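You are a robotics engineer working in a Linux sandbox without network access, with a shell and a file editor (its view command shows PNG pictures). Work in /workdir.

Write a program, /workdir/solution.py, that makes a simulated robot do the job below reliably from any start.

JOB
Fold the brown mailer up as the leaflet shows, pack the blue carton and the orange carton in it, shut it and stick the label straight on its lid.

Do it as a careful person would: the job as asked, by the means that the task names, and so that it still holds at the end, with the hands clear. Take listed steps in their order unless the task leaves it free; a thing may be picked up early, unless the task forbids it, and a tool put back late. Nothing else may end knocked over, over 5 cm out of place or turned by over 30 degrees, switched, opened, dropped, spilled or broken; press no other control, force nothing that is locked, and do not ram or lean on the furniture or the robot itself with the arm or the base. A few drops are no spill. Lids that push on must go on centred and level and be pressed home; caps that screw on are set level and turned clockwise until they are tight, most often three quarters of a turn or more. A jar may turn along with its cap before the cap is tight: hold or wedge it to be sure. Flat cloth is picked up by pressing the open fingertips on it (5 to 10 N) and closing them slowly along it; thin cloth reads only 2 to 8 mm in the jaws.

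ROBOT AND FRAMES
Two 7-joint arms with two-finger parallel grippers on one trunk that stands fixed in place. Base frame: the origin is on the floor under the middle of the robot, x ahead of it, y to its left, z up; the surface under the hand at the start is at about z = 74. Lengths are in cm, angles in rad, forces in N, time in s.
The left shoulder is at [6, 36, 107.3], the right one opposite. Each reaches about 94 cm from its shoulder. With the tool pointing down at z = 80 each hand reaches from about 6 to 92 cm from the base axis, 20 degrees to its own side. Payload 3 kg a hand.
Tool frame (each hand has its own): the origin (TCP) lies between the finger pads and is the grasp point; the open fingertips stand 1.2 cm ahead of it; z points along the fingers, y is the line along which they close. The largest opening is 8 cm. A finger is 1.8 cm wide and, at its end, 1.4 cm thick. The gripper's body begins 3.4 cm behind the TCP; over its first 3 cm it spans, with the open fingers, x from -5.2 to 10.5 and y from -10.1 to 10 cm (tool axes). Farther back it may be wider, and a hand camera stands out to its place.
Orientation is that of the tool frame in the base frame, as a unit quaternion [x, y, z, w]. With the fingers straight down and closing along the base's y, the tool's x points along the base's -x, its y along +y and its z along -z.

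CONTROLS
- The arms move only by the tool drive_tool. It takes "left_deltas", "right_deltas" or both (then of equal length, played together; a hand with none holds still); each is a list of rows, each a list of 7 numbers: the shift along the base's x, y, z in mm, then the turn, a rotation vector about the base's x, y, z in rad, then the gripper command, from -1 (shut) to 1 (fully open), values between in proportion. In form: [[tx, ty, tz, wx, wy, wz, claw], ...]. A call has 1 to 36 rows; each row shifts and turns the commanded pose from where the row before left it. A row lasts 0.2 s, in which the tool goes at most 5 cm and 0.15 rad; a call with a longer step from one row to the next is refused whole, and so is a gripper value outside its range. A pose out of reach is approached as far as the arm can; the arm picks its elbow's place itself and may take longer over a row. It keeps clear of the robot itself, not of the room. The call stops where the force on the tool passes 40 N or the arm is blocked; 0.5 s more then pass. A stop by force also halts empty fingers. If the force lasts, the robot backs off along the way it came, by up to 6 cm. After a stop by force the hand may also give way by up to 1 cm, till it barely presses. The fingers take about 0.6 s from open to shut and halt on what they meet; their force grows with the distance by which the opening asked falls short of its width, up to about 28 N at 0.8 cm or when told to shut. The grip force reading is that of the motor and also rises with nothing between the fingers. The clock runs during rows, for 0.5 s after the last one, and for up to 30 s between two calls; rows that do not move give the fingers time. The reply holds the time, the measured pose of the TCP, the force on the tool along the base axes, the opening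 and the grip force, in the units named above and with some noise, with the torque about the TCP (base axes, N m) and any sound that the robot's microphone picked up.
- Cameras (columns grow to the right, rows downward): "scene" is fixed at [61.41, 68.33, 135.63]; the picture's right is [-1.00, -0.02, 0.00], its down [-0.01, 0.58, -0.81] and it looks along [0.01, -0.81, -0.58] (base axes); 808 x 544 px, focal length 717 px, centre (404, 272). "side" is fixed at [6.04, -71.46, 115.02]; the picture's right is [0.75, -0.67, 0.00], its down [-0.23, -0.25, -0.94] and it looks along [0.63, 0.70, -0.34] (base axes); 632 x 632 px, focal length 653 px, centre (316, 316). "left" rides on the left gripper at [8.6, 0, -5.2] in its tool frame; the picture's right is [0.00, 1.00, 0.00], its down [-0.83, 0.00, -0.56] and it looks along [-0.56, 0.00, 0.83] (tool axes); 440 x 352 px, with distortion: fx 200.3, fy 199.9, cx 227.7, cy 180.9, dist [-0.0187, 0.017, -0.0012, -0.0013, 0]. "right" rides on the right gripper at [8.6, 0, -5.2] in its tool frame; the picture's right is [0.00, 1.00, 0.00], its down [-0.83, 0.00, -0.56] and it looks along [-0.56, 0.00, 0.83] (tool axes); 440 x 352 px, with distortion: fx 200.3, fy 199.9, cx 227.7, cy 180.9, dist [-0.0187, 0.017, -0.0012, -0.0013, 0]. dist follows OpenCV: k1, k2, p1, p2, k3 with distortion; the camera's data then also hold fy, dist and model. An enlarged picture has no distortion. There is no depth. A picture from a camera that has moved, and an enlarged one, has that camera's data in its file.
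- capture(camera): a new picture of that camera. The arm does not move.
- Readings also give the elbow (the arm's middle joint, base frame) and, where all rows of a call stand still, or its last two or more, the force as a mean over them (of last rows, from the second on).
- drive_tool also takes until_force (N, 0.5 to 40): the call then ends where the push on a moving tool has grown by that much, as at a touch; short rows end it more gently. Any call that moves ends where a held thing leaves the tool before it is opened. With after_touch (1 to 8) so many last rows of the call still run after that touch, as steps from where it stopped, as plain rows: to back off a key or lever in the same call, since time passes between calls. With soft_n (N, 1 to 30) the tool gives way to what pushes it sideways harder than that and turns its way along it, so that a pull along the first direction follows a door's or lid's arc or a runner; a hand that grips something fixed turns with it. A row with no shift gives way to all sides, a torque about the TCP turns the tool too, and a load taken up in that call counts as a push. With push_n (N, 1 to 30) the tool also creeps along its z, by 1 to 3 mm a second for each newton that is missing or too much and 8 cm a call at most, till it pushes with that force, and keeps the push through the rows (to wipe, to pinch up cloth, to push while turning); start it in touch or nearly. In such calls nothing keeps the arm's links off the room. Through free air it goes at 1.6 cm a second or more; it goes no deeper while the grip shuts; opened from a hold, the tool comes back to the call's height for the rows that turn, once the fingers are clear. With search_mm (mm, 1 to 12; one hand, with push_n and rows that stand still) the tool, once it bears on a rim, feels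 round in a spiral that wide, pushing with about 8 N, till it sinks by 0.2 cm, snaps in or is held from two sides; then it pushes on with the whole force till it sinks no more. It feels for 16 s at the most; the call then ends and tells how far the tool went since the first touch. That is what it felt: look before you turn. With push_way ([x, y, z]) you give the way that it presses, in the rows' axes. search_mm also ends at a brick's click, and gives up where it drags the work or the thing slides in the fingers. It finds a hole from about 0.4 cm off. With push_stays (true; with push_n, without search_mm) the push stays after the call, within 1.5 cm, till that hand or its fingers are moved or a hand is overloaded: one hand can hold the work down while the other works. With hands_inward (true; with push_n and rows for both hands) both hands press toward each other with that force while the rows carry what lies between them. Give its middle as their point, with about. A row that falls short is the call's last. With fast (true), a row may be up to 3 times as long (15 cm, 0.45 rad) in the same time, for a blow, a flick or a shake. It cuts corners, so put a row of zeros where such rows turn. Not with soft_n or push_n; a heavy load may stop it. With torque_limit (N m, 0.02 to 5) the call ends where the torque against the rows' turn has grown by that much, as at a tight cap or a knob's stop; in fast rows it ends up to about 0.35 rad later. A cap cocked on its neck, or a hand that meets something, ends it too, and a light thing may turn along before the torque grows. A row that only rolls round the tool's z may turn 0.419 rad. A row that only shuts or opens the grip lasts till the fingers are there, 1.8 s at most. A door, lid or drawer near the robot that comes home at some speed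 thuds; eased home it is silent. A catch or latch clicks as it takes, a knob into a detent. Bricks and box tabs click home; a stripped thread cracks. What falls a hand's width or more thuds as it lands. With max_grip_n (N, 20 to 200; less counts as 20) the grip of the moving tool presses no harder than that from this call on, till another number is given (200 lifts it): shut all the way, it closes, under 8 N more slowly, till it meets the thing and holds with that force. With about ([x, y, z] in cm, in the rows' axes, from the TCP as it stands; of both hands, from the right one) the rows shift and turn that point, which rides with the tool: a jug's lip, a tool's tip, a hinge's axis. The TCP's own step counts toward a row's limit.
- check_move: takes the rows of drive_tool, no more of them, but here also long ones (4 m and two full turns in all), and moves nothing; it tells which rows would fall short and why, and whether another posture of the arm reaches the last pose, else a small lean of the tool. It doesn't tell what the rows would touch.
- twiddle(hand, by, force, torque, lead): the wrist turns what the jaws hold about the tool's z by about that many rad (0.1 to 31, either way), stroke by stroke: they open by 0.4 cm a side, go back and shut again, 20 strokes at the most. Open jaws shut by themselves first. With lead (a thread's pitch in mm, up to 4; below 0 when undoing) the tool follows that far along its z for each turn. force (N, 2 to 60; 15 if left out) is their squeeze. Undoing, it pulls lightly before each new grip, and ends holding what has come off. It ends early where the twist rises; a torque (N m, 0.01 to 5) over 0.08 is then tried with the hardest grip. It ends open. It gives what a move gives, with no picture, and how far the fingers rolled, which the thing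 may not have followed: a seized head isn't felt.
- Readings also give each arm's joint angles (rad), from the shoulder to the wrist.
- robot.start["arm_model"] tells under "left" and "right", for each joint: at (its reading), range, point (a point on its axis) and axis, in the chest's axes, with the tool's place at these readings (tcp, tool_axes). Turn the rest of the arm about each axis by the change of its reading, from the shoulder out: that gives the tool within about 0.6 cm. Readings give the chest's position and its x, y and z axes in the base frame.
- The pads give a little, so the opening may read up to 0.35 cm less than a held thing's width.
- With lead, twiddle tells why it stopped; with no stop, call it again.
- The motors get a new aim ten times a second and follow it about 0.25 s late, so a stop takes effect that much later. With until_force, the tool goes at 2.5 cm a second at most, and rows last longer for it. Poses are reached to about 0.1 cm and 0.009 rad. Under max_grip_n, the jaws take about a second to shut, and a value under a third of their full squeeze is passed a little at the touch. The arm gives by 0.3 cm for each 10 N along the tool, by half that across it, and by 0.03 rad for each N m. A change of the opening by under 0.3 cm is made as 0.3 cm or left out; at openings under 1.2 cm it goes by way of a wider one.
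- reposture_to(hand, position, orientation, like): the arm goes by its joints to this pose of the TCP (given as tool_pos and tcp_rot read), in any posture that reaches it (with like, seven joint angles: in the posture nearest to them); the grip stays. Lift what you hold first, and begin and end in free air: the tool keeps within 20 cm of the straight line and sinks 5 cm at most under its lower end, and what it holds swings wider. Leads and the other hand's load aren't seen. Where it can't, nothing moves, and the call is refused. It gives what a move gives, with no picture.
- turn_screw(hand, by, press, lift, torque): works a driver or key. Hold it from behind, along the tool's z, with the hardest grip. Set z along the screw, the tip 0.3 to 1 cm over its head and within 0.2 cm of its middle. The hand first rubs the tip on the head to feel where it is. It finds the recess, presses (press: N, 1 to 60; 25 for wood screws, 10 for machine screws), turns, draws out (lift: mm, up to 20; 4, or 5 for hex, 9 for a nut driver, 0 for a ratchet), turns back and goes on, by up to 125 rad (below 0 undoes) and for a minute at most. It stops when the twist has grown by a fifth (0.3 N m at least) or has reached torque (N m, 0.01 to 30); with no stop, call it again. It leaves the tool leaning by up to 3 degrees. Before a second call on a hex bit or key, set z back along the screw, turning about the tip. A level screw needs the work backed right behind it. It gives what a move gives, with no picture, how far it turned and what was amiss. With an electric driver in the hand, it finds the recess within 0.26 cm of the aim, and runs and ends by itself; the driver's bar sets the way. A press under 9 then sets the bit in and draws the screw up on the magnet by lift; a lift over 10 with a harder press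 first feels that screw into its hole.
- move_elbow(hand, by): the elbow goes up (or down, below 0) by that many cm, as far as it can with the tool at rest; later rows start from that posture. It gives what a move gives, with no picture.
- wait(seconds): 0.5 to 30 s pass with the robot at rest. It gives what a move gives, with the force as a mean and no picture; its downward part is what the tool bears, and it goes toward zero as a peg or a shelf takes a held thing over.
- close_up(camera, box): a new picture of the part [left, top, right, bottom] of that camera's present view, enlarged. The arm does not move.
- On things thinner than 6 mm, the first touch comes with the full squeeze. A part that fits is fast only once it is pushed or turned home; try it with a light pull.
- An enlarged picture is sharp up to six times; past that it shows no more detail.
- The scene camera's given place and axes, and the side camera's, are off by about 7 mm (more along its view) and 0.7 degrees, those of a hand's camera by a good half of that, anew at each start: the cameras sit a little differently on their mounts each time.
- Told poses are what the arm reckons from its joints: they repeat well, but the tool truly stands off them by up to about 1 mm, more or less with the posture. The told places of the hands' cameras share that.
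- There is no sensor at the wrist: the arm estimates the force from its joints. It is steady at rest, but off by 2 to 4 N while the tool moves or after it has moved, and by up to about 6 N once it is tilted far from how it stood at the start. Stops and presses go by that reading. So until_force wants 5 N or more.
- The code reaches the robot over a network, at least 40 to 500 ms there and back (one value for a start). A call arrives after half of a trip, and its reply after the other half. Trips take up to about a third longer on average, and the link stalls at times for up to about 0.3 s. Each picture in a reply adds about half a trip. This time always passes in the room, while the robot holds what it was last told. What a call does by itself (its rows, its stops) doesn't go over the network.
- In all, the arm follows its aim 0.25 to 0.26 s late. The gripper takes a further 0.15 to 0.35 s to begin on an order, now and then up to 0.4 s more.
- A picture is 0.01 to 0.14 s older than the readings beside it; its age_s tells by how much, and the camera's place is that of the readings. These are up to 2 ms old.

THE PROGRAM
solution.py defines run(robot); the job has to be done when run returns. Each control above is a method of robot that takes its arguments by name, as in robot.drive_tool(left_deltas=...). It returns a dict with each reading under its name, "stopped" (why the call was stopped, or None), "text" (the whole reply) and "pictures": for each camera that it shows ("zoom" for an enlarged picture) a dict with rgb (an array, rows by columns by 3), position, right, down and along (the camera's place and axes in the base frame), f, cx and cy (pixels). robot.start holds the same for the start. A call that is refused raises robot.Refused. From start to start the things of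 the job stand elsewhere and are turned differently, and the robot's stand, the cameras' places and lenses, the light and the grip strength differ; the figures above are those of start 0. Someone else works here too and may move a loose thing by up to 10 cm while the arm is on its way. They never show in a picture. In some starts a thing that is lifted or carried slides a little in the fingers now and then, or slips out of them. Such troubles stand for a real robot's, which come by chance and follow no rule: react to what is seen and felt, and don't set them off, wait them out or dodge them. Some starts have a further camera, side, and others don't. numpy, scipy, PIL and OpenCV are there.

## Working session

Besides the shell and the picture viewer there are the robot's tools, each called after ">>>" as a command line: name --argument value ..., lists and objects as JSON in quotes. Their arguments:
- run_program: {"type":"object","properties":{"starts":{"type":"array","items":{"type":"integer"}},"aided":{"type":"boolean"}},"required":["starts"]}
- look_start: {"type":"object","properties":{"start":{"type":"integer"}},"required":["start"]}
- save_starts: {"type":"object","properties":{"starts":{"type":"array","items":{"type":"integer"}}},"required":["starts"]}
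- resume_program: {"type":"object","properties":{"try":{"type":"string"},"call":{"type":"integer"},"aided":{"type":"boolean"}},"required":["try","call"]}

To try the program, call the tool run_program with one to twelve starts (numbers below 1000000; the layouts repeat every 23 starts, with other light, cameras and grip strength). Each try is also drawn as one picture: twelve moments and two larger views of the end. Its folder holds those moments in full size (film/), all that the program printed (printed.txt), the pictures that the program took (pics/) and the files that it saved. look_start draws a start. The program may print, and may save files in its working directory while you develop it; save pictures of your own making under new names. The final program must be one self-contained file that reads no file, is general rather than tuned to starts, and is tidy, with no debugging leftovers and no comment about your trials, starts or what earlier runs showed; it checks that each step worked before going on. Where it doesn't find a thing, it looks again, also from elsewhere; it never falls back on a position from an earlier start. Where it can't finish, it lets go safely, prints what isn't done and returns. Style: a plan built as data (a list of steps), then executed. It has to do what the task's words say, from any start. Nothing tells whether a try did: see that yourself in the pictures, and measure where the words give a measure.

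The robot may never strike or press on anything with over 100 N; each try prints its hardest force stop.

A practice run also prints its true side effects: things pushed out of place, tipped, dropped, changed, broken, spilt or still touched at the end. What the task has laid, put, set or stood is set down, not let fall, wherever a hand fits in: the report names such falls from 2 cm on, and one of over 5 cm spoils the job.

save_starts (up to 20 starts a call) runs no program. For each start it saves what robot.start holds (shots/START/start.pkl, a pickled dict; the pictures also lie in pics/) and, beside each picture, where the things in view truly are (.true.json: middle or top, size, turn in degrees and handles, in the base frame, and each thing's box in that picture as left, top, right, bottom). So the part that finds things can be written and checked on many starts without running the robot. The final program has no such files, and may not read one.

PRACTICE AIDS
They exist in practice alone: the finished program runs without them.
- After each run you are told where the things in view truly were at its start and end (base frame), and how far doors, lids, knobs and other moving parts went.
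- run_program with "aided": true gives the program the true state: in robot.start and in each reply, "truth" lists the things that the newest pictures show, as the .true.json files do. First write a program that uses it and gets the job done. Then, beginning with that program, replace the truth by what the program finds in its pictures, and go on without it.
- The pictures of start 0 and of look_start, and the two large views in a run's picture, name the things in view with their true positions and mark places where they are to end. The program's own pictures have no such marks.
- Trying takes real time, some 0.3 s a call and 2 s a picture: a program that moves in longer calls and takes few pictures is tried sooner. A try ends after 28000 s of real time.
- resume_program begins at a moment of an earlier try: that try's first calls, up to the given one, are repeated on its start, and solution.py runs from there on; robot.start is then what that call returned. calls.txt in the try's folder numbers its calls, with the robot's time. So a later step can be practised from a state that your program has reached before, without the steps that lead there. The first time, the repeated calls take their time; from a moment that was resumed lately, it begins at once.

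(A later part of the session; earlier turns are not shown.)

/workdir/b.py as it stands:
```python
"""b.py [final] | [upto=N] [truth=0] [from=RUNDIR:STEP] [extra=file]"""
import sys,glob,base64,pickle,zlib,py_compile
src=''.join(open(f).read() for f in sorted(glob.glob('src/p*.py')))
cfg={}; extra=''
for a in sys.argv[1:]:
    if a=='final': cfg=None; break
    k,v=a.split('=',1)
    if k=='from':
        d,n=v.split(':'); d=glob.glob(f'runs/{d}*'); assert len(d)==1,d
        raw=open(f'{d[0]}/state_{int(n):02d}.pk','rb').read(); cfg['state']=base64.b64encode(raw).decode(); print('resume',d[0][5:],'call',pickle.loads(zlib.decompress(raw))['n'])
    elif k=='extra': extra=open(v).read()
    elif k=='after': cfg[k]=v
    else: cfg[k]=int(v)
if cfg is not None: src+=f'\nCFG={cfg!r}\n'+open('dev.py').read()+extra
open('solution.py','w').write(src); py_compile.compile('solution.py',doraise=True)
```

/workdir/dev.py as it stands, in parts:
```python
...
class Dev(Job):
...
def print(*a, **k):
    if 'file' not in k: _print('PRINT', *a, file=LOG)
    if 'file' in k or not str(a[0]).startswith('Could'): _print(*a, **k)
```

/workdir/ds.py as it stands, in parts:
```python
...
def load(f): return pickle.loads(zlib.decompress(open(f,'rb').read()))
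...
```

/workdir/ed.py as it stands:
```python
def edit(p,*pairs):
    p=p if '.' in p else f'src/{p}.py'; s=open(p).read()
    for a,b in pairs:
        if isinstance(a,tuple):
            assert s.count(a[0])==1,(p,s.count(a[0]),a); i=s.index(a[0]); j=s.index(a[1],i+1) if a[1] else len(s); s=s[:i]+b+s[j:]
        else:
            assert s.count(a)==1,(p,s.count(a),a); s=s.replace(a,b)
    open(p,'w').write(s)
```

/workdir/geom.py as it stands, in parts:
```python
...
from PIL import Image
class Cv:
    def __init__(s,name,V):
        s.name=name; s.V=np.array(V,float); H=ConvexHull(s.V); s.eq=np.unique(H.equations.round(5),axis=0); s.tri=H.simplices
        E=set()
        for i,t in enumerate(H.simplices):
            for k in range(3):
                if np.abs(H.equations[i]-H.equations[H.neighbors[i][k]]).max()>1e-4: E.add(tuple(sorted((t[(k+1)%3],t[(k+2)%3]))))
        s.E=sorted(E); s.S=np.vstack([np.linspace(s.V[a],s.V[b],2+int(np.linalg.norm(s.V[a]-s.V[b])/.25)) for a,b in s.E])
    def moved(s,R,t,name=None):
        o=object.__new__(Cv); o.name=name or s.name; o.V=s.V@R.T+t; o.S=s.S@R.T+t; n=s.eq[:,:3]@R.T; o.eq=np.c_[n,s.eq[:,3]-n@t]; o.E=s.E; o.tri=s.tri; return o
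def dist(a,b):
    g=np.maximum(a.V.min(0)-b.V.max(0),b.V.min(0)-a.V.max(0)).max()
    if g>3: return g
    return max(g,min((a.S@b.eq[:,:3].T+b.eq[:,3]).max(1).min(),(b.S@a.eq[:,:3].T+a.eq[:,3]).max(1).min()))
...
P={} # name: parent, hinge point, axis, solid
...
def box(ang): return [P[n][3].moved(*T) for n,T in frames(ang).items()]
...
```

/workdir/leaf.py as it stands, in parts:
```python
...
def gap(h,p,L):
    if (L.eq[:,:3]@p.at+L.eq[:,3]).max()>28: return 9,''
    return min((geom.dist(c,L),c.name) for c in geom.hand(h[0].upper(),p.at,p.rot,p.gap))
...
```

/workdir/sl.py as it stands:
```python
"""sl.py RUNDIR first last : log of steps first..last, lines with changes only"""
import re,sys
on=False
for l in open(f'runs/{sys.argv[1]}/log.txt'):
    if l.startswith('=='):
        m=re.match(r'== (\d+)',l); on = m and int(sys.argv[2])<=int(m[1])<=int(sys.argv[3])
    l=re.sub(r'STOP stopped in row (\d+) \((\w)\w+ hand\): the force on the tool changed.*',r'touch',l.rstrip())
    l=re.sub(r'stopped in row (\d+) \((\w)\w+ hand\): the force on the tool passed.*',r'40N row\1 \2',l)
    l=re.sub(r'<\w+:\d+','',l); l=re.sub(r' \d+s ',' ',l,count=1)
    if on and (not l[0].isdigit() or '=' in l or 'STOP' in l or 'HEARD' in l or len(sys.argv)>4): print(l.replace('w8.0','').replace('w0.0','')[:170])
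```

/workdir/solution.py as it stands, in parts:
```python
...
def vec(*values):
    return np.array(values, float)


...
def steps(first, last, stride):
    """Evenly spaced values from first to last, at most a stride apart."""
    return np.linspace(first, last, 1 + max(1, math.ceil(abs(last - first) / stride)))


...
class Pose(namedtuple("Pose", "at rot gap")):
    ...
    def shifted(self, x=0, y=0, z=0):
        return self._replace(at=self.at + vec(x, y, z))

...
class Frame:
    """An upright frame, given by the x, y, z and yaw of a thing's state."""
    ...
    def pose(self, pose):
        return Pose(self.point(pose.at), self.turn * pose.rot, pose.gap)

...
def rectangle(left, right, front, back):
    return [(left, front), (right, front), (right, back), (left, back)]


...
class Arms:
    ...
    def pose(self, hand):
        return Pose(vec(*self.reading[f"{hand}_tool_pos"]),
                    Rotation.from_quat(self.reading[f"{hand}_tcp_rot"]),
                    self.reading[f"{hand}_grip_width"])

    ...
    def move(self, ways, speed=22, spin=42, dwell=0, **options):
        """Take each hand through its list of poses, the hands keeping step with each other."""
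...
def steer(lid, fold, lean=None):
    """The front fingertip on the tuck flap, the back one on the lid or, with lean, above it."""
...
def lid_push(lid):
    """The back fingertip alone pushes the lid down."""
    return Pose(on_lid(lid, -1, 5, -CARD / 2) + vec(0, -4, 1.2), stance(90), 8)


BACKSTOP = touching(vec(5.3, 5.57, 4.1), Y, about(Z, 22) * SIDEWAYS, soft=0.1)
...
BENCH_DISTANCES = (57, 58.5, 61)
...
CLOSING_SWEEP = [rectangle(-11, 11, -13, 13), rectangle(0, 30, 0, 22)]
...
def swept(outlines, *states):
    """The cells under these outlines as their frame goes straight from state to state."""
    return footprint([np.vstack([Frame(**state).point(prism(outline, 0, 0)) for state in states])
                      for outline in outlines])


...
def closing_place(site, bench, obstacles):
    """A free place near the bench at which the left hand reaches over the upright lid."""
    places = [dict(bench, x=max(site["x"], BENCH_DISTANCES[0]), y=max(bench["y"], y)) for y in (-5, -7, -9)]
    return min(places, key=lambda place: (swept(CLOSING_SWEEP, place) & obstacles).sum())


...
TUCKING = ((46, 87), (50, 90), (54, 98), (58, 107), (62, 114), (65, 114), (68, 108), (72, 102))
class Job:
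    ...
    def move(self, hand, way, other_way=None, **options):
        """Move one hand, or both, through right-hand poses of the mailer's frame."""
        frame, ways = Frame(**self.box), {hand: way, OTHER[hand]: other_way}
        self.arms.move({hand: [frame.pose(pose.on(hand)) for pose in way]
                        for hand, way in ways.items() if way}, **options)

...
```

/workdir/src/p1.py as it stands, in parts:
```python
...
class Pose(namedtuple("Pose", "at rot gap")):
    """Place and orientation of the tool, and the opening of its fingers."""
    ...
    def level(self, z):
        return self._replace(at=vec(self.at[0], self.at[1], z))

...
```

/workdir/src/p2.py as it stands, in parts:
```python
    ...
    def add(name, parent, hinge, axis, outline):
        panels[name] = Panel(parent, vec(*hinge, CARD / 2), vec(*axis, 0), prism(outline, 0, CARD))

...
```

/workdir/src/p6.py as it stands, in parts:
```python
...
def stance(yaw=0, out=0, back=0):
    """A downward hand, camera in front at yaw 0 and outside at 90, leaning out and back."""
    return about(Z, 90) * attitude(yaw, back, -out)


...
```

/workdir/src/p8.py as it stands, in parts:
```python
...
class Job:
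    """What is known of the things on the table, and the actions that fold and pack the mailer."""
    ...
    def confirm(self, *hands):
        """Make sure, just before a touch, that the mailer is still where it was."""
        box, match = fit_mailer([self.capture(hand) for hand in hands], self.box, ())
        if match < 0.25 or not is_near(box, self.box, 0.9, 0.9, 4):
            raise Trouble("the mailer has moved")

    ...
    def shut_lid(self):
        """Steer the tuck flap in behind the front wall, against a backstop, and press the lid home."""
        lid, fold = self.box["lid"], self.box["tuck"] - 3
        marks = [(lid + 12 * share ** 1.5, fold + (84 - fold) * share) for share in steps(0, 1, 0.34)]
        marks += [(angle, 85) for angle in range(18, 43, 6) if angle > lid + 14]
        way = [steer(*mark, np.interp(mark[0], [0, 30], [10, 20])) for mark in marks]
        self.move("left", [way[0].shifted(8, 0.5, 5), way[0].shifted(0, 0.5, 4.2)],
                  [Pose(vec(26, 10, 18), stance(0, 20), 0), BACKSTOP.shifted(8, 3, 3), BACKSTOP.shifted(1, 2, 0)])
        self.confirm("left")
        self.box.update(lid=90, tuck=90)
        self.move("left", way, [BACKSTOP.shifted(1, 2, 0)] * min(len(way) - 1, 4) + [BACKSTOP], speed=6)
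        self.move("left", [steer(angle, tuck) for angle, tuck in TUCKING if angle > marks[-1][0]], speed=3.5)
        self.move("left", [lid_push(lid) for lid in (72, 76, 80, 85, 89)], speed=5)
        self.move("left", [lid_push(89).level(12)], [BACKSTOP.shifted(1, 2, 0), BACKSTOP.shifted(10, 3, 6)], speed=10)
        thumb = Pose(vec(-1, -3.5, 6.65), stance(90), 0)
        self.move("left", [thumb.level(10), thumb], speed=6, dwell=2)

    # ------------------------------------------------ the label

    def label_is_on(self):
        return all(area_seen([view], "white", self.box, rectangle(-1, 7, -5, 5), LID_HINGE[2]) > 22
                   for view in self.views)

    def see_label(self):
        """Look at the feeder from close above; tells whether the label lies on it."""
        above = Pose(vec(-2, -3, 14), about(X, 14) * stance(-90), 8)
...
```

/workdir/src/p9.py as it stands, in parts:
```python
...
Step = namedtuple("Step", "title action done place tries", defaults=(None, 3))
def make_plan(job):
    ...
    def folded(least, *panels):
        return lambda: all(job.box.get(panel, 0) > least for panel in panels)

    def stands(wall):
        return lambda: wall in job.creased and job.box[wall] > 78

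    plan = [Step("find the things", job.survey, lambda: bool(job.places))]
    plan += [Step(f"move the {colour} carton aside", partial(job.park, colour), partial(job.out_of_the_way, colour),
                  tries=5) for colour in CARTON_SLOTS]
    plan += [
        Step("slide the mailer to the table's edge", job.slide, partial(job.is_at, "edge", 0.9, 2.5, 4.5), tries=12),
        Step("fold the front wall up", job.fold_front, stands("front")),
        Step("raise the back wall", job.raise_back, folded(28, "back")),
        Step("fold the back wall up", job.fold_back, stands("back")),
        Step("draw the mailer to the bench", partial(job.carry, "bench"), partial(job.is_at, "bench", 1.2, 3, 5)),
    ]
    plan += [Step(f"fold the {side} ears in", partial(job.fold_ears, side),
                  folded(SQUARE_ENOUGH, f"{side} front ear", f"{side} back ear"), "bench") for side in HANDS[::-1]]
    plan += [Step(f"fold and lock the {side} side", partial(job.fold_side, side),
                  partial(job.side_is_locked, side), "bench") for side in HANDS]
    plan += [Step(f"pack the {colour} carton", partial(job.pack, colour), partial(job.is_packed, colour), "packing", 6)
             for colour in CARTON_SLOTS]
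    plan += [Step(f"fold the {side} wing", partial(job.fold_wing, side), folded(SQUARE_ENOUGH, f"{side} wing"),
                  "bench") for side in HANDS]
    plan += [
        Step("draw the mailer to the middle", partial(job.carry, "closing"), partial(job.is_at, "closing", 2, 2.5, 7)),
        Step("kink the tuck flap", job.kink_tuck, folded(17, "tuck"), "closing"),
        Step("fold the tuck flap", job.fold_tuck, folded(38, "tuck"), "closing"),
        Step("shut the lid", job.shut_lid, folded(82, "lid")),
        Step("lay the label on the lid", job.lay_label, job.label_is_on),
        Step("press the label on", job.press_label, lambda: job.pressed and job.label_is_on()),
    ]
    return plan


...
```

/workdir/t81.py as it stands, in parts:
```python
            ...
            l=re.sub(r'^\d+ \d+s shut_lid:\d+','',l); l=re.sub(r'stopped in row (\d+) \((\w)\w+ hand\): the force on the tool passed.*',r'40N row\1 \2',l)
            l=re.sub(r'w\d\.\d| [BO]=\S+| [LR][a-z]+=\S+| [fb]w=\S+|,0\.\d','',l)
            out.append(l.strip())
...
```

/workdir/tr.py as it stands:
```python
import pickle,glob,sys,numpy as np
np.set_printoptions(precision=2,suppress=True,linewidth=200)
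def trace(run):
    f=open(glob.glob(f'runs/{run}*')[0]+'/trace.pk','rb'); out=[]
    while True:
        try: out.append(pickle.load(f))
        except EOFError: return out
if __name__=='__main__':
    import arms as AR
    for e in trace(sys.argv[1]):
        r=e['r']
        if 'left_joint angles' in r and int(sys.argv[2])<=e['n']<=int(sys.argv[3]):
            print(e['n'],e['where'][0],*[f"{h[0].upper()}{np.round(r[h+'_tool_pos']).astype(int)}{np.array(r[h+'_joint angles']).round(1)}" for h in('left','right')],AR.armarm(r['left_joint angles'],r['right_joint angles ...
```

```bash
cd /workdir; cp solution.py sol_092_final.py
python3 - <<'E'
from ed import edit
edit('p7',('''    places = [dict(bench, x=max(site["x"], BENCH_DISTANCES[0]), y=max(bench["y"], y)) for y in (-5, -7, -9)]
    return min(places, key=lambda place: (swept(CLOSING_SWEEP, place) & obstacles).sum())''',
'''    places = [dict(bench, x=max(site["x"], BENCH_DISTANCES[0]), y=y) for y in range(-9, 11)]
    return min(places, key=lambda place: ((swept(CLOSING_SWEEP, place) & obstacles).sum()
                                          + abs(place["y"] - max(bench["y"], -5)) / 2))'''),
('CLOSING_SWEEP = [rectangle(-11, 11, -13, 13), rectangle(0, 30, 0, 22)]','CLOSING_SWEEP = [rectangle(-11, 11, -13, 13), rectangle(0, 20, 0, 22)]'))
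edit('p8',('TUCKING = ((46, 87), (50, 90), (54, 98), (58, 107), (62, 114), (65, 114), (68, 108), (72, 102))\n','TUCK_CURL = 117  # a fold at which the tuck flap\'s edge passes well behind the front wall\n'),
('''        self.move("left", [steer(angle, tuck) for angle, tuck in TUCKING if angle > marks[-1][0]], speed=3.5)
        self.move("left", [lid_push(lid) for lid in (72, 76, 80, 85, 89)], speed=5)
''','''        curling = zip(steps(max(marks[-1][0], 46), 55, 99)[0] + vec(0, 0, 0, 0), (87, 96, 106, TUCK_CURL))
        self.move("left", [steer(angle, fold) for angle, fold in zip((46, 50, 53, 55), (87, 96, 106, TUCK_CURL))], speed=3.5, dwell=1)
        self.move("left", [*(steer(angle, TUCK_CURL) for angle in steps(55, 71, 4)), steer(72.5, 104)], speed=2.5)
        self.move("left", [lid_push(lid) for lid in (72, 76, 80, 85, 89)], until_force=10)
'''),
('''        curling = zip(steps(max(marks[-1][0], 46), 55, 99)[0] + vec(0, 0, 0, 0), (87, 96, 106, TUCK_CURL))
''',''))
E
cat > t85.py <<'E'
from leaf import *
D=pickle.load(open('v/leaves.pkl','rb'))
for n in sorted(D):
    d,V,J=D[n]; L=geom.Cv('l',V); P=J['places']; new=closing_place(P['edge'],P['bench'],J['obstacles'])
    def g(place): return min(gap('right',Frame(**place).pose(p),L)[0] for p in (BACKSTOP.shifted(8,3,3),BACKSTOP.shifted(1,2,0),BACKSTOP.shifted(10,3,6)))
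    print(n,'bench',P['bench']['x'],P['bench']['y'],'old',P['closing']['y'],'%.1f'%g(P['closing']),'new',new['y'],'%.1f'%g(new),'worst %.1f'%g(dict(new,x=new['x']+2,y=new['y']-2.5,yaw=-83)),'label %.0f %.0f'%(J['label']['x'],J['label']['y']))
E
python3 t85.py; cat t73.py
```

```text
0 bench 58.5 -8 old -5 4.6 new -5 4.6 worst 2.8 label 69 24
1 bench 57 2 old 2 3.2 new 2 3.2 worst 3.7 label 70 34
2 bench 58.5 -8 old -5 4.6 new -5 4.6 worst 3.1 label 64 31
3 bench 58.5 8 old 8 7.8 new 8 7.8 worst 3.2 label 80 36
4 bench 57 -8 old -5 6.8 new -5 6.8 worst 3.2 label 74 20
5 bench 58.5 -24 old -5 5.7 new -5 5.7 worst 4.2 label 60 14
6 bench 58.5 -8 old -5 7.4 new -5 7.4 worst 3.9 label 72 22
7 bench 58.5 -8 old -5 3.8 new -5 3.8 worst 4.7 label 80 20
8 bench 57 2 old 2 9.0 new 2 9.0 worst 8.9 label 72 34
9 bench 57 -24 old -9 6.8 new -9 6.8 worst 3.3 label 70 10
10 bench 58.5 10 old 10 6.6 new 10 6.6 worst 3.0 label 86 30
11 bench 58.5 -8 old -5 4.8 new -5 4.8 worst 3.3 label 72 24
12 bench 57 -14 old -5 9.7 new -5 9.7 worst 3.1 label 72 16
13 bench 58.5 -12 old -5 9.8 new -5 9.8 worst 3.2 label 71 22
14 bench 58.5 -8 old -5 9.0 new -5 9.0 worst 6.9 label 68 27
15 bench 57 -6 old -5 0.6 new 8 3.0 worst -1.5 label 52 33
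16 bench 57 -14 old -5 3.4 new -4 3.7 worst 0.3 label 50 24
17 bench 58.5 6 old 6 6.5 new 6 6.5 worst 3.1 label 76 32
18 bench 60.95 8 old 8 7.4 new 8 7.4 worst 3.9 label 88 42
19 bench 57 -24 old -9 3.2 new -8 3.2 worst 4.2 label 50 10
20 bench 58.5 -8 old -5 3.4 new -5 3.4 worst 4.3 label 60 32
21 bench 57 -8 old -5 12.3 new -5 12.3 worst 5.7 label 72 24
22 bench 58.5 8 old 8 9.8 new 8 9.8 worst 3.2 label 78 30
from dry import *
import dry as DR
for n in map(int,sys.argv[1:]):
    r,j,c=dry(n); best={}
    for e in r.log:
        if not e['step'].startswith(('lay','press the')): continue
        H={h:geom.hand(h[0].upper(),e['p'][h].at,e['p'][h].rot,e['p'][h].gap) for h in HANDS}
        M=geom.Cv('box',Frame(**e['box']).point(prism(rectangle(-9,9,-5.6,5.6),0,5.6)))
        F=geom.Cv('feeder',Frame(**j.label).point(prism(rectangle(-6,6,FEEDER_EDGE,10.45),-7.5,0)))
        def note(k,d,name):
            if d<best.get(k,(9,))[0]: best[k]=(round(d,1),name,e['line'])
        for h in HANDS:
            for p in H[h]:
                if 'tip' not in p.name and 'shin' not in p.name: note(h[0]+'-box',geom.dist(p,M),p.name); note(h[0]+'-feed',geom.dist(p,F),p.name)
        if np.linalg.norm(e['p']['left'].at-e['p']['right'].at)<22:
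            for p in H['left']:
                for q in H['right']: note('hands',geom.dist(p,q),p.name+q.name)
    print(n,{k:v for k,v in best.items() if v[0]<1.6},{k:v for k,v in kin_report(r).items() if k[0].startswith(('lay','press the')) and 'bulge' not in v})
```

```bash
cd /workdir; python3 - <<'E'
from ed import edit
edit('p8',('BACKSTOP.shifted(8, 3, 3), BACKSTOP.shifted(1, 2, 0)])','beside.shifted(7, 0, 3), beside])'),
('[BACKSTOP.shifted(1, 2, 0)] * min','[beside] * min'),
('[BACKSTOP.shifted(1, 2, 0), BACKSTOP.shifted(10, 3, 6)]','[beside, beside.shifted(9, 0, 6)]'),
('''        lid, fold = self.box["lid"], self.box["tuck"] - 3
''','''        lid, fold, beside = self.box["lid"], self.box["tuck"] - 3, BACKSTOP.shifted(1, 1.4, 0)
'''))
edit('p9',('"closing", 2, 2.5, 7)','"closing", 1.2, 2, 4)'))
E
sed -i 's/if g>3: return g/if g>FAR: return g/; s/^class Cv:/FAR=3\nclass Cv:/' geom.py
sed -i 's/(BACKSTOP.shifted(8,3,3),BACKSTOP.shifted(1,2,0),BACKSTOP.shifted(10,3,6))/(BACKSTOP.shifted(8,1.4,3),BACKSTOP.shifted(1,1.4,0),BACKSTOP.shifted(10,1.4,6))/; s/+2,y=new\[.y.\]-2.5,yaw=-83/+1.2,y=new["y"]-2,yaw=-86/; s/^D=/geom.FAR=9; D=/' t85.py; python3 t85.py | grep -E '^(0|1|15|16|19|20) '
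cat > x_tuck.py <<'E'

def shut_lid(self):
    exp = CFG.get('exp', 0); curl = CFG.get('curl', TUCK_CURL) if not getattr(self, 'tried', 0) else TUCK_CURL; self.tried = 1
    lid, fold, beside = self.box["lid"], self.box["tuck"] - 3, BACKSTOP.shifted(1, 1.4, 0)
    marks = [(lid + 12 * share ** 1.5, fold + (84 - fold) * share) for share in steps(0, 1, 0.34)]
    marks += [(angle, 85) for angle in range(18, 43, 6) if angle > lid + 14]
    way = [steer(*mark, np.interp(mark[0], [0, 30], [10, 20])) for mark in marks]
    self.move("left", [way[0].shifted(8, 0.5, 5), way[0].shifted(0, 0.5, 4.2)],
              [Pose(vec(26, 10, 18), stance(0, 20), 0), beside.shifted(7, 0, 3), beside])
    self.confirm("left")
    self.box.update(lid=90, tuck=90)
    self.move("left", way, [beside] * min(len(way) - 1, 4) + [BACKSTOP], speed=6)
    for angle, fold in zip((46, 50, 53, 55), (87, 96, 106, curl)):
        self.move("left", [steer(angle, min(fold, curl))], speed=3.5, dwell=0.4 if angle == 55 else 0)
    for angle in (59, 63, 67, 69, 71):
        self.move("left", [steer(angle, curl)], speed=2.5)
    self.move("left", [steer(72.5, min(104, curl))], speed=2.5)
    for lid in (72, 76, 80, 85, 89):
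        self.move("left", [lid_push(lid)], until_force=10)
    self.move("left", [lid_push(89).level(12)], [beside, beside.shifted(9, 0, 6)], speed=10)
    thumb = Pose(vec(-1, -3.5, 6.65), stance(90), 0)
    self.move("left", [thumb.level(10), thumb], speed=6, dwell=2)
Dev.shut_lid = shut_lid
E
python3 b.py from=088_start291:16 upto=20 scene=0 tries=1 extra=x_tuck.py "after=job.places['closing']=closing_place(job.places['edge'],job.places['bench'],job.obstacles)"
```

```text
0 bench 58.5 -8 old -5 5.0 new -5 5.0 worst 4.1 label 69 24
1 bench 57 2 old 2 5.1 new 2 5.1 worst 4.3 label 70 34
15 bench 57 -6 old -5 1.6 new 8 4.2 worst 1.4 label 52 33
16 bench 57 -14 old -5 4.1 new -4 4.2 worst 2.2 label 50 24
19 bench 57 -24 old -9 5.7 new -8 5.8 worst 4.7 label 50 10
20 bench 58.5 -8 old -5 5.7 new -5 5.7 worst 4.7 label 60 32
resume 088_start291 call 297
```

>>> resume_program --try "088_start291" --call 297 --aided true

```text
start 291: the program ran to its end; ended at 739 s after 56 calls; force stops 0; side effects: none; picture: runs/093_start291/film.png
truly, at the start (base frame, cm): brown mailer middle [61.4, 11.4, 74.1], turned -163.0 degrees; blue carton middle [48.6, -24.6, 75.1], turned 69.0 degrees; brown mailer inside top [61.5, 11.1, 74.3], turned -163.0 degrees; orange carton middle [60.5, -28.7, 75.1], turned 91.0 degrees; label middle [51.9, 32.8, 81.5], turned -68.0 degrees; label feeder middle [56.2, 34.5, 77.7], turned -68.0 degrees; brown mailer right front ear middle [48.7, 15.8, 74.1], turned to -0.0 degrees (shut 90.0, open 0.0); brown mailer right lid wing middle [57.0, -6.8, 74.1], turned to 0.0 degrees (shut 90.0, open 0.0); brown mailer front wall middle [59.0, 19.1, 74.1], turned to 0.0 degrees (shut 90.0, open 0.0); brown mailer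 tuck flap middle [68.4, -11.0, 74.1], turned to -0.0 degrees (shut 90.0, open 0.0); brown mailer right outer wall middle [50.5, 8.0, 74.1], turned to -0.0 degrees (shut 90.0, open 0.0); brown mailer right wall top middle [47.6, 7.1, 74.1], turned to 0.0 degrees (shut 90.0, open 0.0); brown mailer lid middle [66.2, -3.8, 74.1], turned to -0.0 degrees (shut 90.0, open 0.0); brown mailer right inner wall middle [44.8, 6.2, 74.1], turned to 0.0 degrees (shut 90.0, open 0.0); brown mailer right back ear middle [53.4, 0.6, 74.1], turned to 0.0 degrees (shut 90.0, open 0.0); brown mailer left front ear middle [69.4, 22.2, 74.1], turned to -0.0 degrees (shut 90.0, open 0.0)
truly, at the end (base frame, cm): brown mailer middle [57.2, 8.0, 74.1], turned -90.0 degrees; blue carton middle [57.6, 11.3, 75.4], turned 90.0 degrees; brown mailer inside top [57.6, 8.0, 74.3], turned -90.0 degrees; orange carton middle [57.5, 5.3, 75.4], turned 89.0 degrees; label middle [51.9, 32.8, 81.5], turned -68.0 degrees; label feeder middle [56.2, 34.5, 77.7], turned -68.0 degrees; brown mailer right wall top middle [57.3, -0.5, 79.5], turned to 89.7 degrees (shut 90.0, open 0.0); brown mailer left wall top middle [57.2, 16.5, 79.5], turned to 89.7 degrees (shut 90.0, open 0.0); brown mailer right back ear middle [60.3, -0.5, 76.6], turned to 89.5 degrees (shut 90.0, open 0.0); brown mailer left back ear middle [60.2, 16.5, 76.6], turned to 89.5 degrees (shut 90.0, open 0.0); brown mailer right outer wall middle [57.3, -0.8, 76.8], turned to 89.5 degrees (shut 90.0, open 0.0); brown mailer left outer wall middle [57.2, 16.9, 76.8], turned to 89.5 degrees (shut 90.0, open 0.0); brown mailer right lid wing middle [57.2, 0.3, 77.5], turned to 88.7 degrees (shut 90.0, open 0.0); brown mailer left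 lid wing middle [57.2, 15.8, 77.5], turned to 88.7 degrees (shut 90.0, open 0.0); brown mailer right inner wall middle [57.3, -0.1, 76.9], turned to 89.5 degrees (shut 90.0, open 0.0); brown mailer left inner wall middle [57.2, 16.2, 76.9], turned to 89.5 degrees (shut 90.0, open 0.0)
truly, parts that move: brown mailer right front ear turns from 90 (shut) to 0 (open) degrees: -0 at the start, -29.7 to 154.2 on the way, 89.5 at the end; brown mailer right lid wing turns from 90 (shut) to 0 (open) degrees: 0 at the start, -10.7 to 151.2 on the way, 88.7 at the end; brown mailer front wall turns from 90 (shut) to 0 (open) degrees: 0 at the start, -0.1 to 147.4 on the way, 89.2 at the end; brown mailer tuck flap turns from 90 (shut) to 0 (open) degrees: -0 at the start, -0 to 113.4 on the way, 90.5 at the end; brown mailer right outer wall turns from 90 (shut) to 0 (open) degrees: -0 at the start, -0.1 to 90.5 on the way, 89.5 at the end; brown mailer right wall top turns from 90 (shut) to 0 (open) degrees: 0 at the start, -0.3 to 99.2 on the way, 89.7 at the end; brown mailer lid turns from 90 (shut) to 0 (open) degrees: -0 at the start, -20.3 to 89 on the way, 89 at the end; brown mailer right inner wall turns from 90 (shut) to 0 (open) degrees: 0 at the start, -0.1 to 99.2 on the way, 89.5 at the end
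END
```

```bash
cd /workdir; python3 sl.py 093_start291 16 19 all | sed -E 's/ [BO]=\S+//g' | cut -c1-150
```

```text
== 16 draw the mailer to the middle (call 301)
302 take_wall:1174 R[1,0,2]w6.0
304 take_wall:1176 R[-2,1,2]w2.0
305 take_wall:1177 R[-2,1,2]w0.3 fw=90 Li=90 M=(57.4,-5.7,0.2,-87)
306 carry:1467 R[0,0,1]w0.3 M=(57.3,-5.7,0.4,-87,t1)
307 carry:1469 R[1,0,2]w0.3 M=(56.8,8.1,0.2,-90,t1)
308 leave_wall:1183 R[1,0,3]w2.0 M=(56.8,8.1,0.1,-90)
309 leave_wall:1184 R[0,0,2]w2.0 l=-2
310 go_home:1133 L[0,2,0] R[0,0,2]
LOOK err [0.11 0.06 0.28]
== 17 kink the tuck flap (call 312)
313 kink_tuck:1607 L[-1,0,0]
315 kink_tuck:1610 L[-1,0,0]
316 kink_tuck:1611 L[-1,0,0]w0.3 l=-3 M=(56.8,8.1,0.2,-90)
317 kink_tuck:1612 L[-3,1,9]w0.3 l=1 tf=50 M=(57.3,8.1,0.2,-89)
318 kink_tuck:1614 L[-2,0,2]w0.3 bw=90 l=0 tf=27 M=(57.2,8.1,0.1,-89)
319 kink_tuck:1615 L[0,1,0] tf=25
320 kink_tuck:1616 L[0,0,0]
321 go_home:1133 L[1,1,0] R[1,2,2]
LOOK err [ 0.12 -0.02 -0.36] tf=25
== 18 fold the tuck flap (call 323)
324 fold_tuck:1622 L[-1,0,0]
326 fold_tuck:1625 L[0,1,1]
327 fold_tuck:1626 L[-2,0,4] l=3 tf=93 M=(57.2,8.0,0.1,-89)
328 fold_tuck:1627 L[-1,0,0] l=0 tf=49
329 go_home:1133 L[0,1,1] R[-1,1,2]
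LOOK err [ 0.07  0.02 -0.42] tf=49
== 19 shut the lid (call 331)
332 shut_lid:1908 L[-1,1,-1]w7.7 R[1,-2,2]
334 shut_lid:1912 L[-2,1,2]w6.6 R[1,-1,3] bw=91 l=40 tf=84 Lw=86 Rw=86
335 shut_lid:1914 L[-3,2,4]w6.3 l=44 tf=86 Lw=87 Rw=87 M=(57.3,8.0,0.1,-89)
336 shut_lid:1914 L[-3,0,4]w6.1 l=48 tf=91 Lw=88 Rw=88 M=(57.4,8.0,0.1,-89)
337 shut_lid:1914 L[-4,1,4]w5.6 l=51 tf=102
338 shut_lid:1914 L[-3,1,3]w5.1 l=53 tf=113 M=(57.4,8.0,0.1,-90)
339 shut_lid:1916 L[-3,2,4]w5.1 l=56
340 shut_lid:1916 L[-3,-1,3]w5.2 l=60
341 shut_lid:1916 L[-4,1,4]w5.1 l=63
342 shut_lid:1916 L[-3,1,4]w5.2 l=65
343 shut_lid:1916 L[-3,1,3]w5.2 l=67
344 shut_lid:1917 L[0,-1,4]w5.7 l=68 tf=105
345 shut_lid:1919 L[0,1,0] l=69 tf=103 M=(57.3,8.0,0.1,-90)
346 shut_lid:1919 L[1,2,4]
347 shut_lid:1919 L[0,2,4] l=74 tf=101
348 shut_lid:1919 L[-1,2,5] l=80 tf=98
349 shut_lid:1919 L[0,2,4] fw=89 l=84 tf=95 Lw=89 Rw=89 M=(57.2,8.0,0.1,-90)
350 shut_lid:1920 L[0,-1,0] R[1,2,2]
351 shut_lid:1922 L[0,1,2] l=89 tf=90
352 go_home:1133 L[0,1,0] R[0,1,1]
LOOK err [0.12 0.02 0.28] l=89 tf=90 Lw=89(-8) Rw=89(-5)
END 738.4
PRINT END
```

```bash
cd /workdir; sed -i 's/(59, 63, 67, 69, 71)/(60, 66, 72)/' x_tuck.py; python3 b.py from=088_start291:16 upto=20 scene=0 tries=3 curl=94 extra=x_tuck.py "after=job.places['closing']=closing_place(job.places['edge'],job.places['bench'],job.obstacles)"
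```

```text
resume 088_start291 call 297
```

>>> resume_program --try "088_start291" --call 297 --aided true

```text
start 291: the program ran to its end; ended at 821 s after 97 calls; force stops 0; side effects: none; picture: runs/094_start291/film.png
truly, at the start (base frame, cm): brown mailer middle [61.4, 11.4, 74.1], turned -163.0 degrees; blue carton middle [48.6, -24.6, 75.1], turned 69.0 degrees; brown mailer inside top [61.5, 11.1, 74.3], turned -163.0 degrees; orange carton middle [60.5, -28.7, 75.1], turned 91.0 degrees; label middle [51.9, 32.8, 81.5], turned -68.0 degrees; label feeder middle [56.2, 34.5, 77.7], turned -68.0 degrees; brown mailer right front ear middle [48.7, 15.8, 74.1], turned to -0.0 degrees (shut 90.0, open 0.0); brown mailer right lid wing middle [57.0, -6.8, 74.1], turned to 0.0 degrees (shut 90.0, open 0.0); brown mailer front wall middle [59.0, 19.1, 74.1], turned to 0.0 degrees (shut 90.0, open 0.0); brown mailer tuck flap middle [68.4, -11.0, 74.1], turned to -0.0 degrees (shut 90.0, open 0.0); brown mailer right outer wall middle [50.5, 8.0, 74.1], turned to -0.0 degrees (shut 90.0, open 0.0); brown mailer right wall top middle [47.6, 7.1, 74.1], turned to 0.0 degrees (shut 90.0, open 0.0); brown mailer lid middle [66.2, -3.8, 74.1], turned to -0.0 degrees (shut 90.0, open 0.0); brown mailer right inner wall middle [44.8, 6.2, 74.1], turned to 0.0 degrees (shut 90.0, open 0.0); brown mailer right back ear middle [53.4, 0.6, 74.1], turned to 0.0 degrees (shut 90.0, open 0.0); brown mailer left front ear middle [69.4, 22.2, 74.1], turned to -0.0 degrees (shut 90.0, open 0.0)
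truly, at the end (base frame, cm): brown mailer middle [62.9, 8.2, 74.1], turned -94.0 degrees; blue carton middle [61.6, 11.4, 75.4], turned 92.0 degrees; orange carton middle [61.6, 5.3, 75.4], turned 93.0 degrees; label middle [51.9, 32.8, 81.5], turned -68.0 degrees; label feeder middle [56.2, 34.5, 77.7], turned -68.0 degrees; brown mailer left lid wing middle [63.2, 16.0, 80.9], turned to 87.7 degrees (shut 90.0, open 0.0); brown mailer left wall top middle [63.4, 16.7, 79.5], turned to 89.4 degrees (shut 90.0, open 0.0); brown mailer right lid wing middle [62.3, 0.5, 80.9], turned to 87.7 degrees (shut 90.0, open 0.0); brown mailer right wall top middle [62.4, -0.3, 79.5], turned to 89.4 degrees (shut 90.0, open 0.0); brown mailer left outer wall middle [63.5, 17.1, 76.8], turned to 89.5 degrees (shut 90.0, open 0.0); brown mailer left inner wall middle [63.4, 16.4, 76.9], turned to 89.8 degrees (shut 90.0, open 0.0); brown mailer right outer wall middle [62.3, -0.6, 76.8], turned to 89.5 degrees (shut 90.0, open 0.0); brown mailer right inner wall middle [62.4, 0.1, 76.9], turned to 89.8 degrees (shut 90.0, open 0.0); brown mailer tuck flap middle [57.3, 8.6, 85.7], turned to 24.7 degrees (shut 90.0, open 0.0); brown mailer lid middle [63.9, 8.2, 82.4], turned to 55.3 degrees (shut 90.0, open 0.0); leaflet middle [89.5, -10.9, 87.3], turned -109.0 degrees
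truly, parts that move: brown mailer right front ear turns from 90 (shut) to 0 (open) degrees: -0 at the start, -0 to 89.5 on the way, 89.5 at the end; brown mailer right lid wing turns from 90 (shut) to 0 (open) degrees: 0 at the start, 0 to 88.7 on the way, 87.7 at the end; brown mailer front wall turns from 90 (shut) to 0 (open) degrees: 0 at the start, 0 to 91.5 on the way, 90.7 at the end; brown mailer tuck flap turns from 90 (shut) to 0 (open) degrees: -0 at the start, -0 to 92.7 on the way, 24.7 at the end; brown mailer right outer wall turns from 90 (shut) to 0 (open) degrees: -0 at the start, -0 to 89.5 on the way, 89.5 at the end; brown mailer right wall top turns from 90 (shut) to 0 (open) degrees: 0 at the start, 0 to 89.8 on the way, 89.4 at the end; brown mailer lid turns from 90 (shut) to 0 (open) degrees: -0 at the start, -3.2 to 89.4 on the way, 55.3 at the end; brown mailer right inner wall turns from 90 (shut) to 0 (open) degrees: 0 at the start, 0 to 89.8 on the way, 89.8 at the end
GAVE UP shut the lid every try has failed
```

```bash
cd /workdir; python3 sl.py 094_start291 19 19 all | sed -E 's/ [BO]=\S+//g' | cut -c1-150
```

```text
== 19 shut the lid (call 331)
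332 shut_lid:1908 L[0,1,0]w7.7 R[2,-1,0]
334 shut_lid:1912 L[-2,0,3]w6.6 R[2,-1,1] bw=91 l=40 tf=82 Lw=86 Rw=86
335 shut_lid:1914 L[-3,2,3]w6.3 l=45 tf=84 Lw=87 Rw=87 M=(57.3,8.1,0.1,-89)
336 shut_lid:1914 L[-3,1,3]w6.1 l=49 tf=89 Lw=88 Rw=88 M=(57.3,8.1,0.1,-90)
337 shut_lid:1914 L[-3,1,4]w6.1 l=52
338 shut_lid:1914 L[-3,0,3]w6.1 l=54 tf=90
339 shut_lid:1916 L[-4,1,3]w6.1 l=59 tf=89
340 shut_lid:1916 L[-2,0,2]w6.1 l=65
341 shut_lid:1916 L[-3,1,2]w6.1 l=71 tf=88 M=(57.4,8.1,0.1,-90)
342 shut_lid:1917 L[-4,0,2]w6.1
343 shut_lid:1919 L[0,1,2] l=69 tf=54 M=(57.3,8.1,0.1,-90)
344 shut_lid:1919 L[0,-1,3] l=72 tf=51
345 shut_lid:1919 L[-1,0,4] l=76
346 shut_lid:1919 L[0,0,3] l=81
347 shut_lid:1919 L[-1,1,4] l=85 tf=49 Lw=89 Rw=89
348 shut_lid:1920 L[0,-1,0] R[1,1,3] l=47 Lw=87 Rw=87
349 shut_lid:1922 L[2,5,13] bw=92 l=87 tf=22 Lw=89 Rw=89 M=(59.7,8.0,2.1,-91,t21) STOP stopped in row 6 (left hand): the 
350 shut_lid:1922 L[2,6,26] tf=12 M=(59.6,8.0,2.1,-91,t22)
351 go_home:1133 L[0,1,1] R[1,1,1] l=54 Lw=88 Rw=88 M=(60.0,8.0,0.1,-91)
LOOK err [-0.03 -0.03  0.49] l=54 tf=12(+12) Lw=88 Rw=88(-15)
354 shut_lid:1908 L[0,0,-1] R[1,-2,0] bw=91 tf=25
356 shut_lid:1912 L[-10,3,21]w6.4 R[1,-2,1] fw=92 bw=89 l=89 tf=19 Lw=89 Rw=89 M=(59.8,7.9,0.1,-91)
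357 shut_lid:1914 L[0,0,-1]w6.5 fw=91 bw=90 l=60 tf=26 Lw=88 Rw=88 M=(60.0,8.0,0.1,-91)
358 shut_lid:1914 L[0,1,0]w6.1 l=65
359 shut_lid:1914 L[-2,1,1]w5.6 l=69 M=(60.2,7.9,0.1,-91)
360 shut_lid:1914 L[0,0,1]w5.1 bw=91 l=71 M=(60.6,8.3,0.1,-95)
361 shut_lid:1916 L[-1,1,0]w5.1 l=75 M=(60.6,8.3,0.2,-95)
362 shut_lid:1916 L[0,0,1]w5.1 l=81
363 shut_lid:1916 L[0,1,1]w5.1 l=87 Lw=89 Rw=89 M=(60.7,8.3,0.2,-95)
364 shut_lid:1917 L[-1,1,1]w5.7 l=86 M=(60.7,8.3,0.1,-95)
365 shut_lid:1919 L[0,0,1] l=75 tf=29 Lw=88 Rw=88 M=(60.7,8.3,0.2,-95)
366 shut_lid:1919 L[-1,1,2] l=76 tf=33 M=(60.7,8.2,0.1,-95)
367 shut_lid:1919 L[1,0,2] l=79
368 shut_lid:1919 L[-1,0,3] l=84 Lw=89 Rw=89
369 shut_lid:1919 L[-1,1,3] l=87
370 shut_lid:1920 L[1,0,1] R[1,-2,1] l=58 Lw=88 Rw=88
371 shut_lid:1922 L[-4,2,10] l=88 tf=22 Lw=89 Rw=89 M=(61.4,8.2,0.1,-93)
372 go_home:1133 L[0,0,1] R[1,-1,2] tf=25 Lw=88 Rw=88
LOOK err [-0.01  0.   -0.33] l=88(-32) tf=25 Rw=88(-16)
375 shut_lid:1908 L[0,1,0] R[0,-1,3] l=55
377 shut_lid:1912 L[-9,3,21]w6.3 R[1,0,2] fw=92 bw=90 l=89 tf=20 Lw=89 Rw=89 M=(61.2,8.3,0.1,-94)
378 shut_lid:1914 L[1,1,0]w6.5 fw=91 l=59 tf=26 Lw=88 Rw=88 M=(61.4,8.2,0.1,-94)
379 shut_lid:1914 L[1,0,1]w6.0 l=65
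380 shut_lid:1914 L[-1,1,2]w5.6 l=68 M=(61.5,8.3,0.1,-95)
381 shut_lid:1914 L[-1,0,0]w5.1 bw=91 l=71 M=(61.5,8.2,0.1,-95)
382 shut_lid:1916 L[-1,1,1]w5.1 l=75
383 shut_lid:1916 L[1,1,2]w5.1 l=82
384 shut_lid:1916 L[-1,0,3]w5.1 l=87 Lw=89 Rw=89 M=(61.6,8.2,0.1,-95)
385 shut_lid:1917 L[1,2,4]w5.7 M=(61.5,8.2,0.6,-95,t5)
386 shut_lid:1919 L[0,1,0] l=76 tf=30 Lw=88 Rw=88 M=(61.6,8.2,0.1,-95)
387 shut_lid:1919 L[0,1,1] l=77 tf=33
388 shut_lid:1919 L[1,1,2] l=78
389 shut_lid:1919 L[1,1,3] l=81
390 shut_lid:1919 L[-1,1,4] l=86 Lw=89 Rw=89
391 shut_lid:1920 L[0,-1,-1] R[1,1,2] l=58 Lw=88 Rw=88
392 shut_lid:1922 L[-4,3,11] bw=90 l=88 tf=20 Lt=89 Lw=89 Rt=89 Rw=89 M=(62.9,8.2,0.1,-94)
393 go_home:1133 L[0,1,-1] R[1,1,2] tf=25 Lw=88 Rw=88
LOOK err [-0.06  0.02  0.5 ] l=88(-32) Lw=88(-7) Rw=88(-16)
GAVE UP shut the lid every try has failed
PRINT GAVE UP shut the lid every try has failed
```

```bash
cd /workdir; python3 - <<'E'
from ed import edit
edit('p8',(('    def shut_lid(self):','    # ------------------------------------------------ the label'),'''    def shut_lid(self):
        """Curl the tuck flap under the lid, against a backstop, and steer it in behind the front wall."""
        lid, fold, beside = self.box["lid"], self.box["tuck"] - 3, BACKSTOP.shifted(1, 1.4, 0)
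        lowered = min(lid + 12, 57)
        marks = [(lid + (lowered - lid) * share ** 1.5, fold + (84 - fold) * share) for share in steps(0, 1, 0.34)]
        marks += [(angle, 85) for angle in range(18, 43, 6) if angle > lowered + 2]
        way = [steer(*mark, np.interp(mark[0], [0, 30], [10, 20])) for mark in marks]
        self.move("left", [way[0].shifted(8, 0.5, 5), way[0].shifted(0, 0.5, 4.2)],
                  [Pose(vec(26, 10, 18), stance(0, 20), 0), beside.shifted(7, 0, 3), beside])
        self.confirm("left")
        self.box.update(lid=85, tuck=94)
        self.move("left", way, [beside] * min(len(way) - 1, 4) + [BACKSTOP], speed=6)
        self.move("left", [steer(max(angle, lowered), fold) for angle, fold in CURLING], speed=3.5, dwell=1)
        self.move("left", [*(steer(angle, CURLING[-1][1]) for angle in (60, 64, 68, 72)), steer(72.5, 104)], speed=2.5)
        self.move("left", [lid_push(angle) for angle in (72, 76, 80, 85, 89)], speed=5)
        self.move("left", [lid_push(89).level(12)], [beside, beside.shifted(9, 0, 6)], speed=10)

    def press_lid(self):
        """Press the tucked-in lid home near its front edge."""
        thumb = Pose(vec(-1, -3.5, 6.65), stance(90), 0)
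        self.move("left", [thumb.level(12)])
        self.confirm("left")
        self.box.update(lid=90, tuck=90)
        self.move("left", [thumb], speed=6, dwell=2)
        self.creased.add("lid")

'''),
("TUCK_CURL = 117  # a fold at which the tuck flap's edge passes well behind the front wall\n","CURLING = ((46, 87), (50, 96), (53, 106), (55, 117))  # folds of the lid and its tuck flap, till that clears the front wall\n"))
edit('p9',('''        Step("shut the lid", job.shut_lid, folded(82, "lid")),
''','''        Step("shut the lid", job.shut_lid, folded(76, "lid")),
        Step("press the lid home", job.press_lid, creased(82, "lid")),
'''),
('''    def stands(wall):
        return lambda: wall in job.creased and job.box[wall] > 78
''','''    def creased(least, panel):
        return lambda: panel in job.creased and job.box[panel] > least
'''),('stands("front")','creased(78, "front")'),('stands("back")','creased(78, "back")'))
E
cat > x_tuck.py <<'E'

_good = CURLING
def shut_lid(self):
    global CURLING
    CURLING = _good if getattr(self, 'tried', 0) else tuple((a, min(f, 94)) for a, f in _good); self.tried = 1
    Job.shut_lid(self)
Dev.shut_lid = shut_lid
E
python3 b.py from=088_start291:16 upto=21 scene=0 tries=3 extra=x_tuck.py "after=job.places['closing']=closing_place(job.places['edge'],job.places['bench'],job.obstacles)"
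```

```text
resume 088_start291 call 297
```

>>> resume_program --try "088_start291" --call 297 --aided true

```text
start 291: the program ran to its end; ended at 780 s after 63 calls; force stops 0; side effects: none; picture: runs/095_start291/film.png
truly, at the start (base frame, cm): brown mailer middle [61.4, 11.4, 74.1], turned -163.0 degrees; blue carton middle [48.6, -24.6, 75.1], turned 69.0 degrees; brown mailer inside top [61.5, 11.1, 74.3], turned -163.0 degrees; orange carton middle [60.5, -28.7, 75.1], turned 91.0 degrees; label middle [51.9, 32.8, 81.5], turned -68.0 degrees; label feeder middle [56.2, 34.5, 77.7], turned -68.0 degrees; brown mailer right front ear middle [48.7, 15.8, 74.1], turned to -0.0 degrees (shut 90.0, open 0.0); brown mailer right lid wing middle [57.0, -6.8, 74.1], turned to 0.0 degrees (shut 90.0, open 0.0); brown mailer front wall middle [59.0, 19.1, 74.1], turned to 0.0 degrees (shut 90.0, open 0.0); brown mailer tuck flap middle [68.4, -11.0, 74.1], turned to -0.0 degrees (shut 90.0, open 0.0); brown mailer right outer wall middle [50.5, 8.0, 74.1], turned to -0.0 degrees (shut 90.0, open 0.0); brown mailer right wall top middle [47.6, 7.1, 74.1], turned to 0.0 degrees (shut 90.0, open 0.0); brown mailer lid middle [66.2, -3.8, 74.1], turned to -0.0 degrees (shut 90.0, open 0.0); brown mailer right inner wall middle [44.8, 6.2, 74.1], turned to 0.0 degrees (shut 90.0, open 0.0); brown mailer right back ear middle [53.4, 0.6, 74.1], turned to 0.0 degrees (shut 90.0, open 0.0); brown mailer left front ear middle [69.4, 22.2, 74.1], turned to -0.0 degrees (shut 90.0, open 0.0)
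truly, at the end (base frame, cm): brown mailer middle [59.0, 9.1, 74.1], turned -108.0 degrees; blue carton middle [59.6, 12.3, 75.4], turned 76.0 degrees; orange carton middle [58.2, 6.3, 75.4], turned 74.0 degrees; label middle [51.9, 32.8, 81.5], turned -68.0 degrees; label feeder middle [56.2, 34.5, 77.7], turned -68.0 degrees; brown mailer left lid wing middle [61.2, 16.6, 81.1], turned to 87.6 degrees (shut 90.0, open 0.0); brown mailer left wall top middle [61.6, 17.3, 79.5], turned to 89.6 degrees (shut 90.0, open 0.0); brown mailer left outer wall middle [61.7, 17.6, 76.8], turned to 89.5 degrees (shut 90.0, open 0.0); brown mailer left inner wall middle [61.4, 16.9, 76.9], turned to 89.6 degrees (shut 90.0, open 0.0); brown mailer right lid wing middle [56.5, 1.8, 81.1], turned to 87.6 degrees (shut 90.0, open 0.0); brown mailer right wall top middle [56.4, 1.0, 79.5], turned to 89.6 degrees (shut 90.0, open 0.0); brown mailer tuck flap middle [53.9, 10.8, 85.1], turned to 51.3 degrees (shut 90.0, open 0.0); brown mailer right outer wall middle [56.3, 0.7, 76.8], turned to 89.5 degrees (shut 90.0, open 0.0); brown mailer right inner wall middle [56.5, 1.4, 76.9], turned to 89.6 degrees (shut 90.0, open 0.0); brown mailer lid middle [60.0, 8.8, 82.6], turned to 52.1 degrees (shut 90.0, open 0.0); brown mailer front wall middle [53.9, 10.8, 76.8], turned to 90.6 degrees (shut 90.0, open 0.0)
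truly, parts that move: brown mailer right front ear turns from 90 (shut) to 0 (open) degrees: -0 at the start, -0 to 89.5 on the way, 89.5 at the end; brown mailer right lid wing turns from 90 (shut) to 0 (open) degrees: 0 at the start, 0 to 88.6 on the way, 87.6 at the end; brown mailer front wall turns from 90 (shut) to 0 (open) degrees: 0 at the start, 0 to 91.4 on the way, 90.6 at the end; brown mailer tuck flap turns from 90 (shut) to 0 (open) degrees: -0 at the start, -0 to 93 on the way, 51.3 at the end; brown mailer right outer wall turns from 90 (shut) to 0 (open) degrees: -0 at the start, -0 to 89.5 on the way, 89.5 at the end; brown mailer right wall top turns from 90 (shut) to 0 (open) degrees: 0 at the start, 0 to 89.8 on the way, 89.6 at the end; brown mailer lid turns from 90 (shut) to 0 (open) degrees: -0 at the start, -2.9 to 85.5 on the way, 52.1 at the end; brown mailer right inner wall turns from 90 (shut) to 0 (open) degrees: 0 at the start, 0 to 89.6 on the way, 89.6 at the end
GAVE UP shut the lid every try has failed
```

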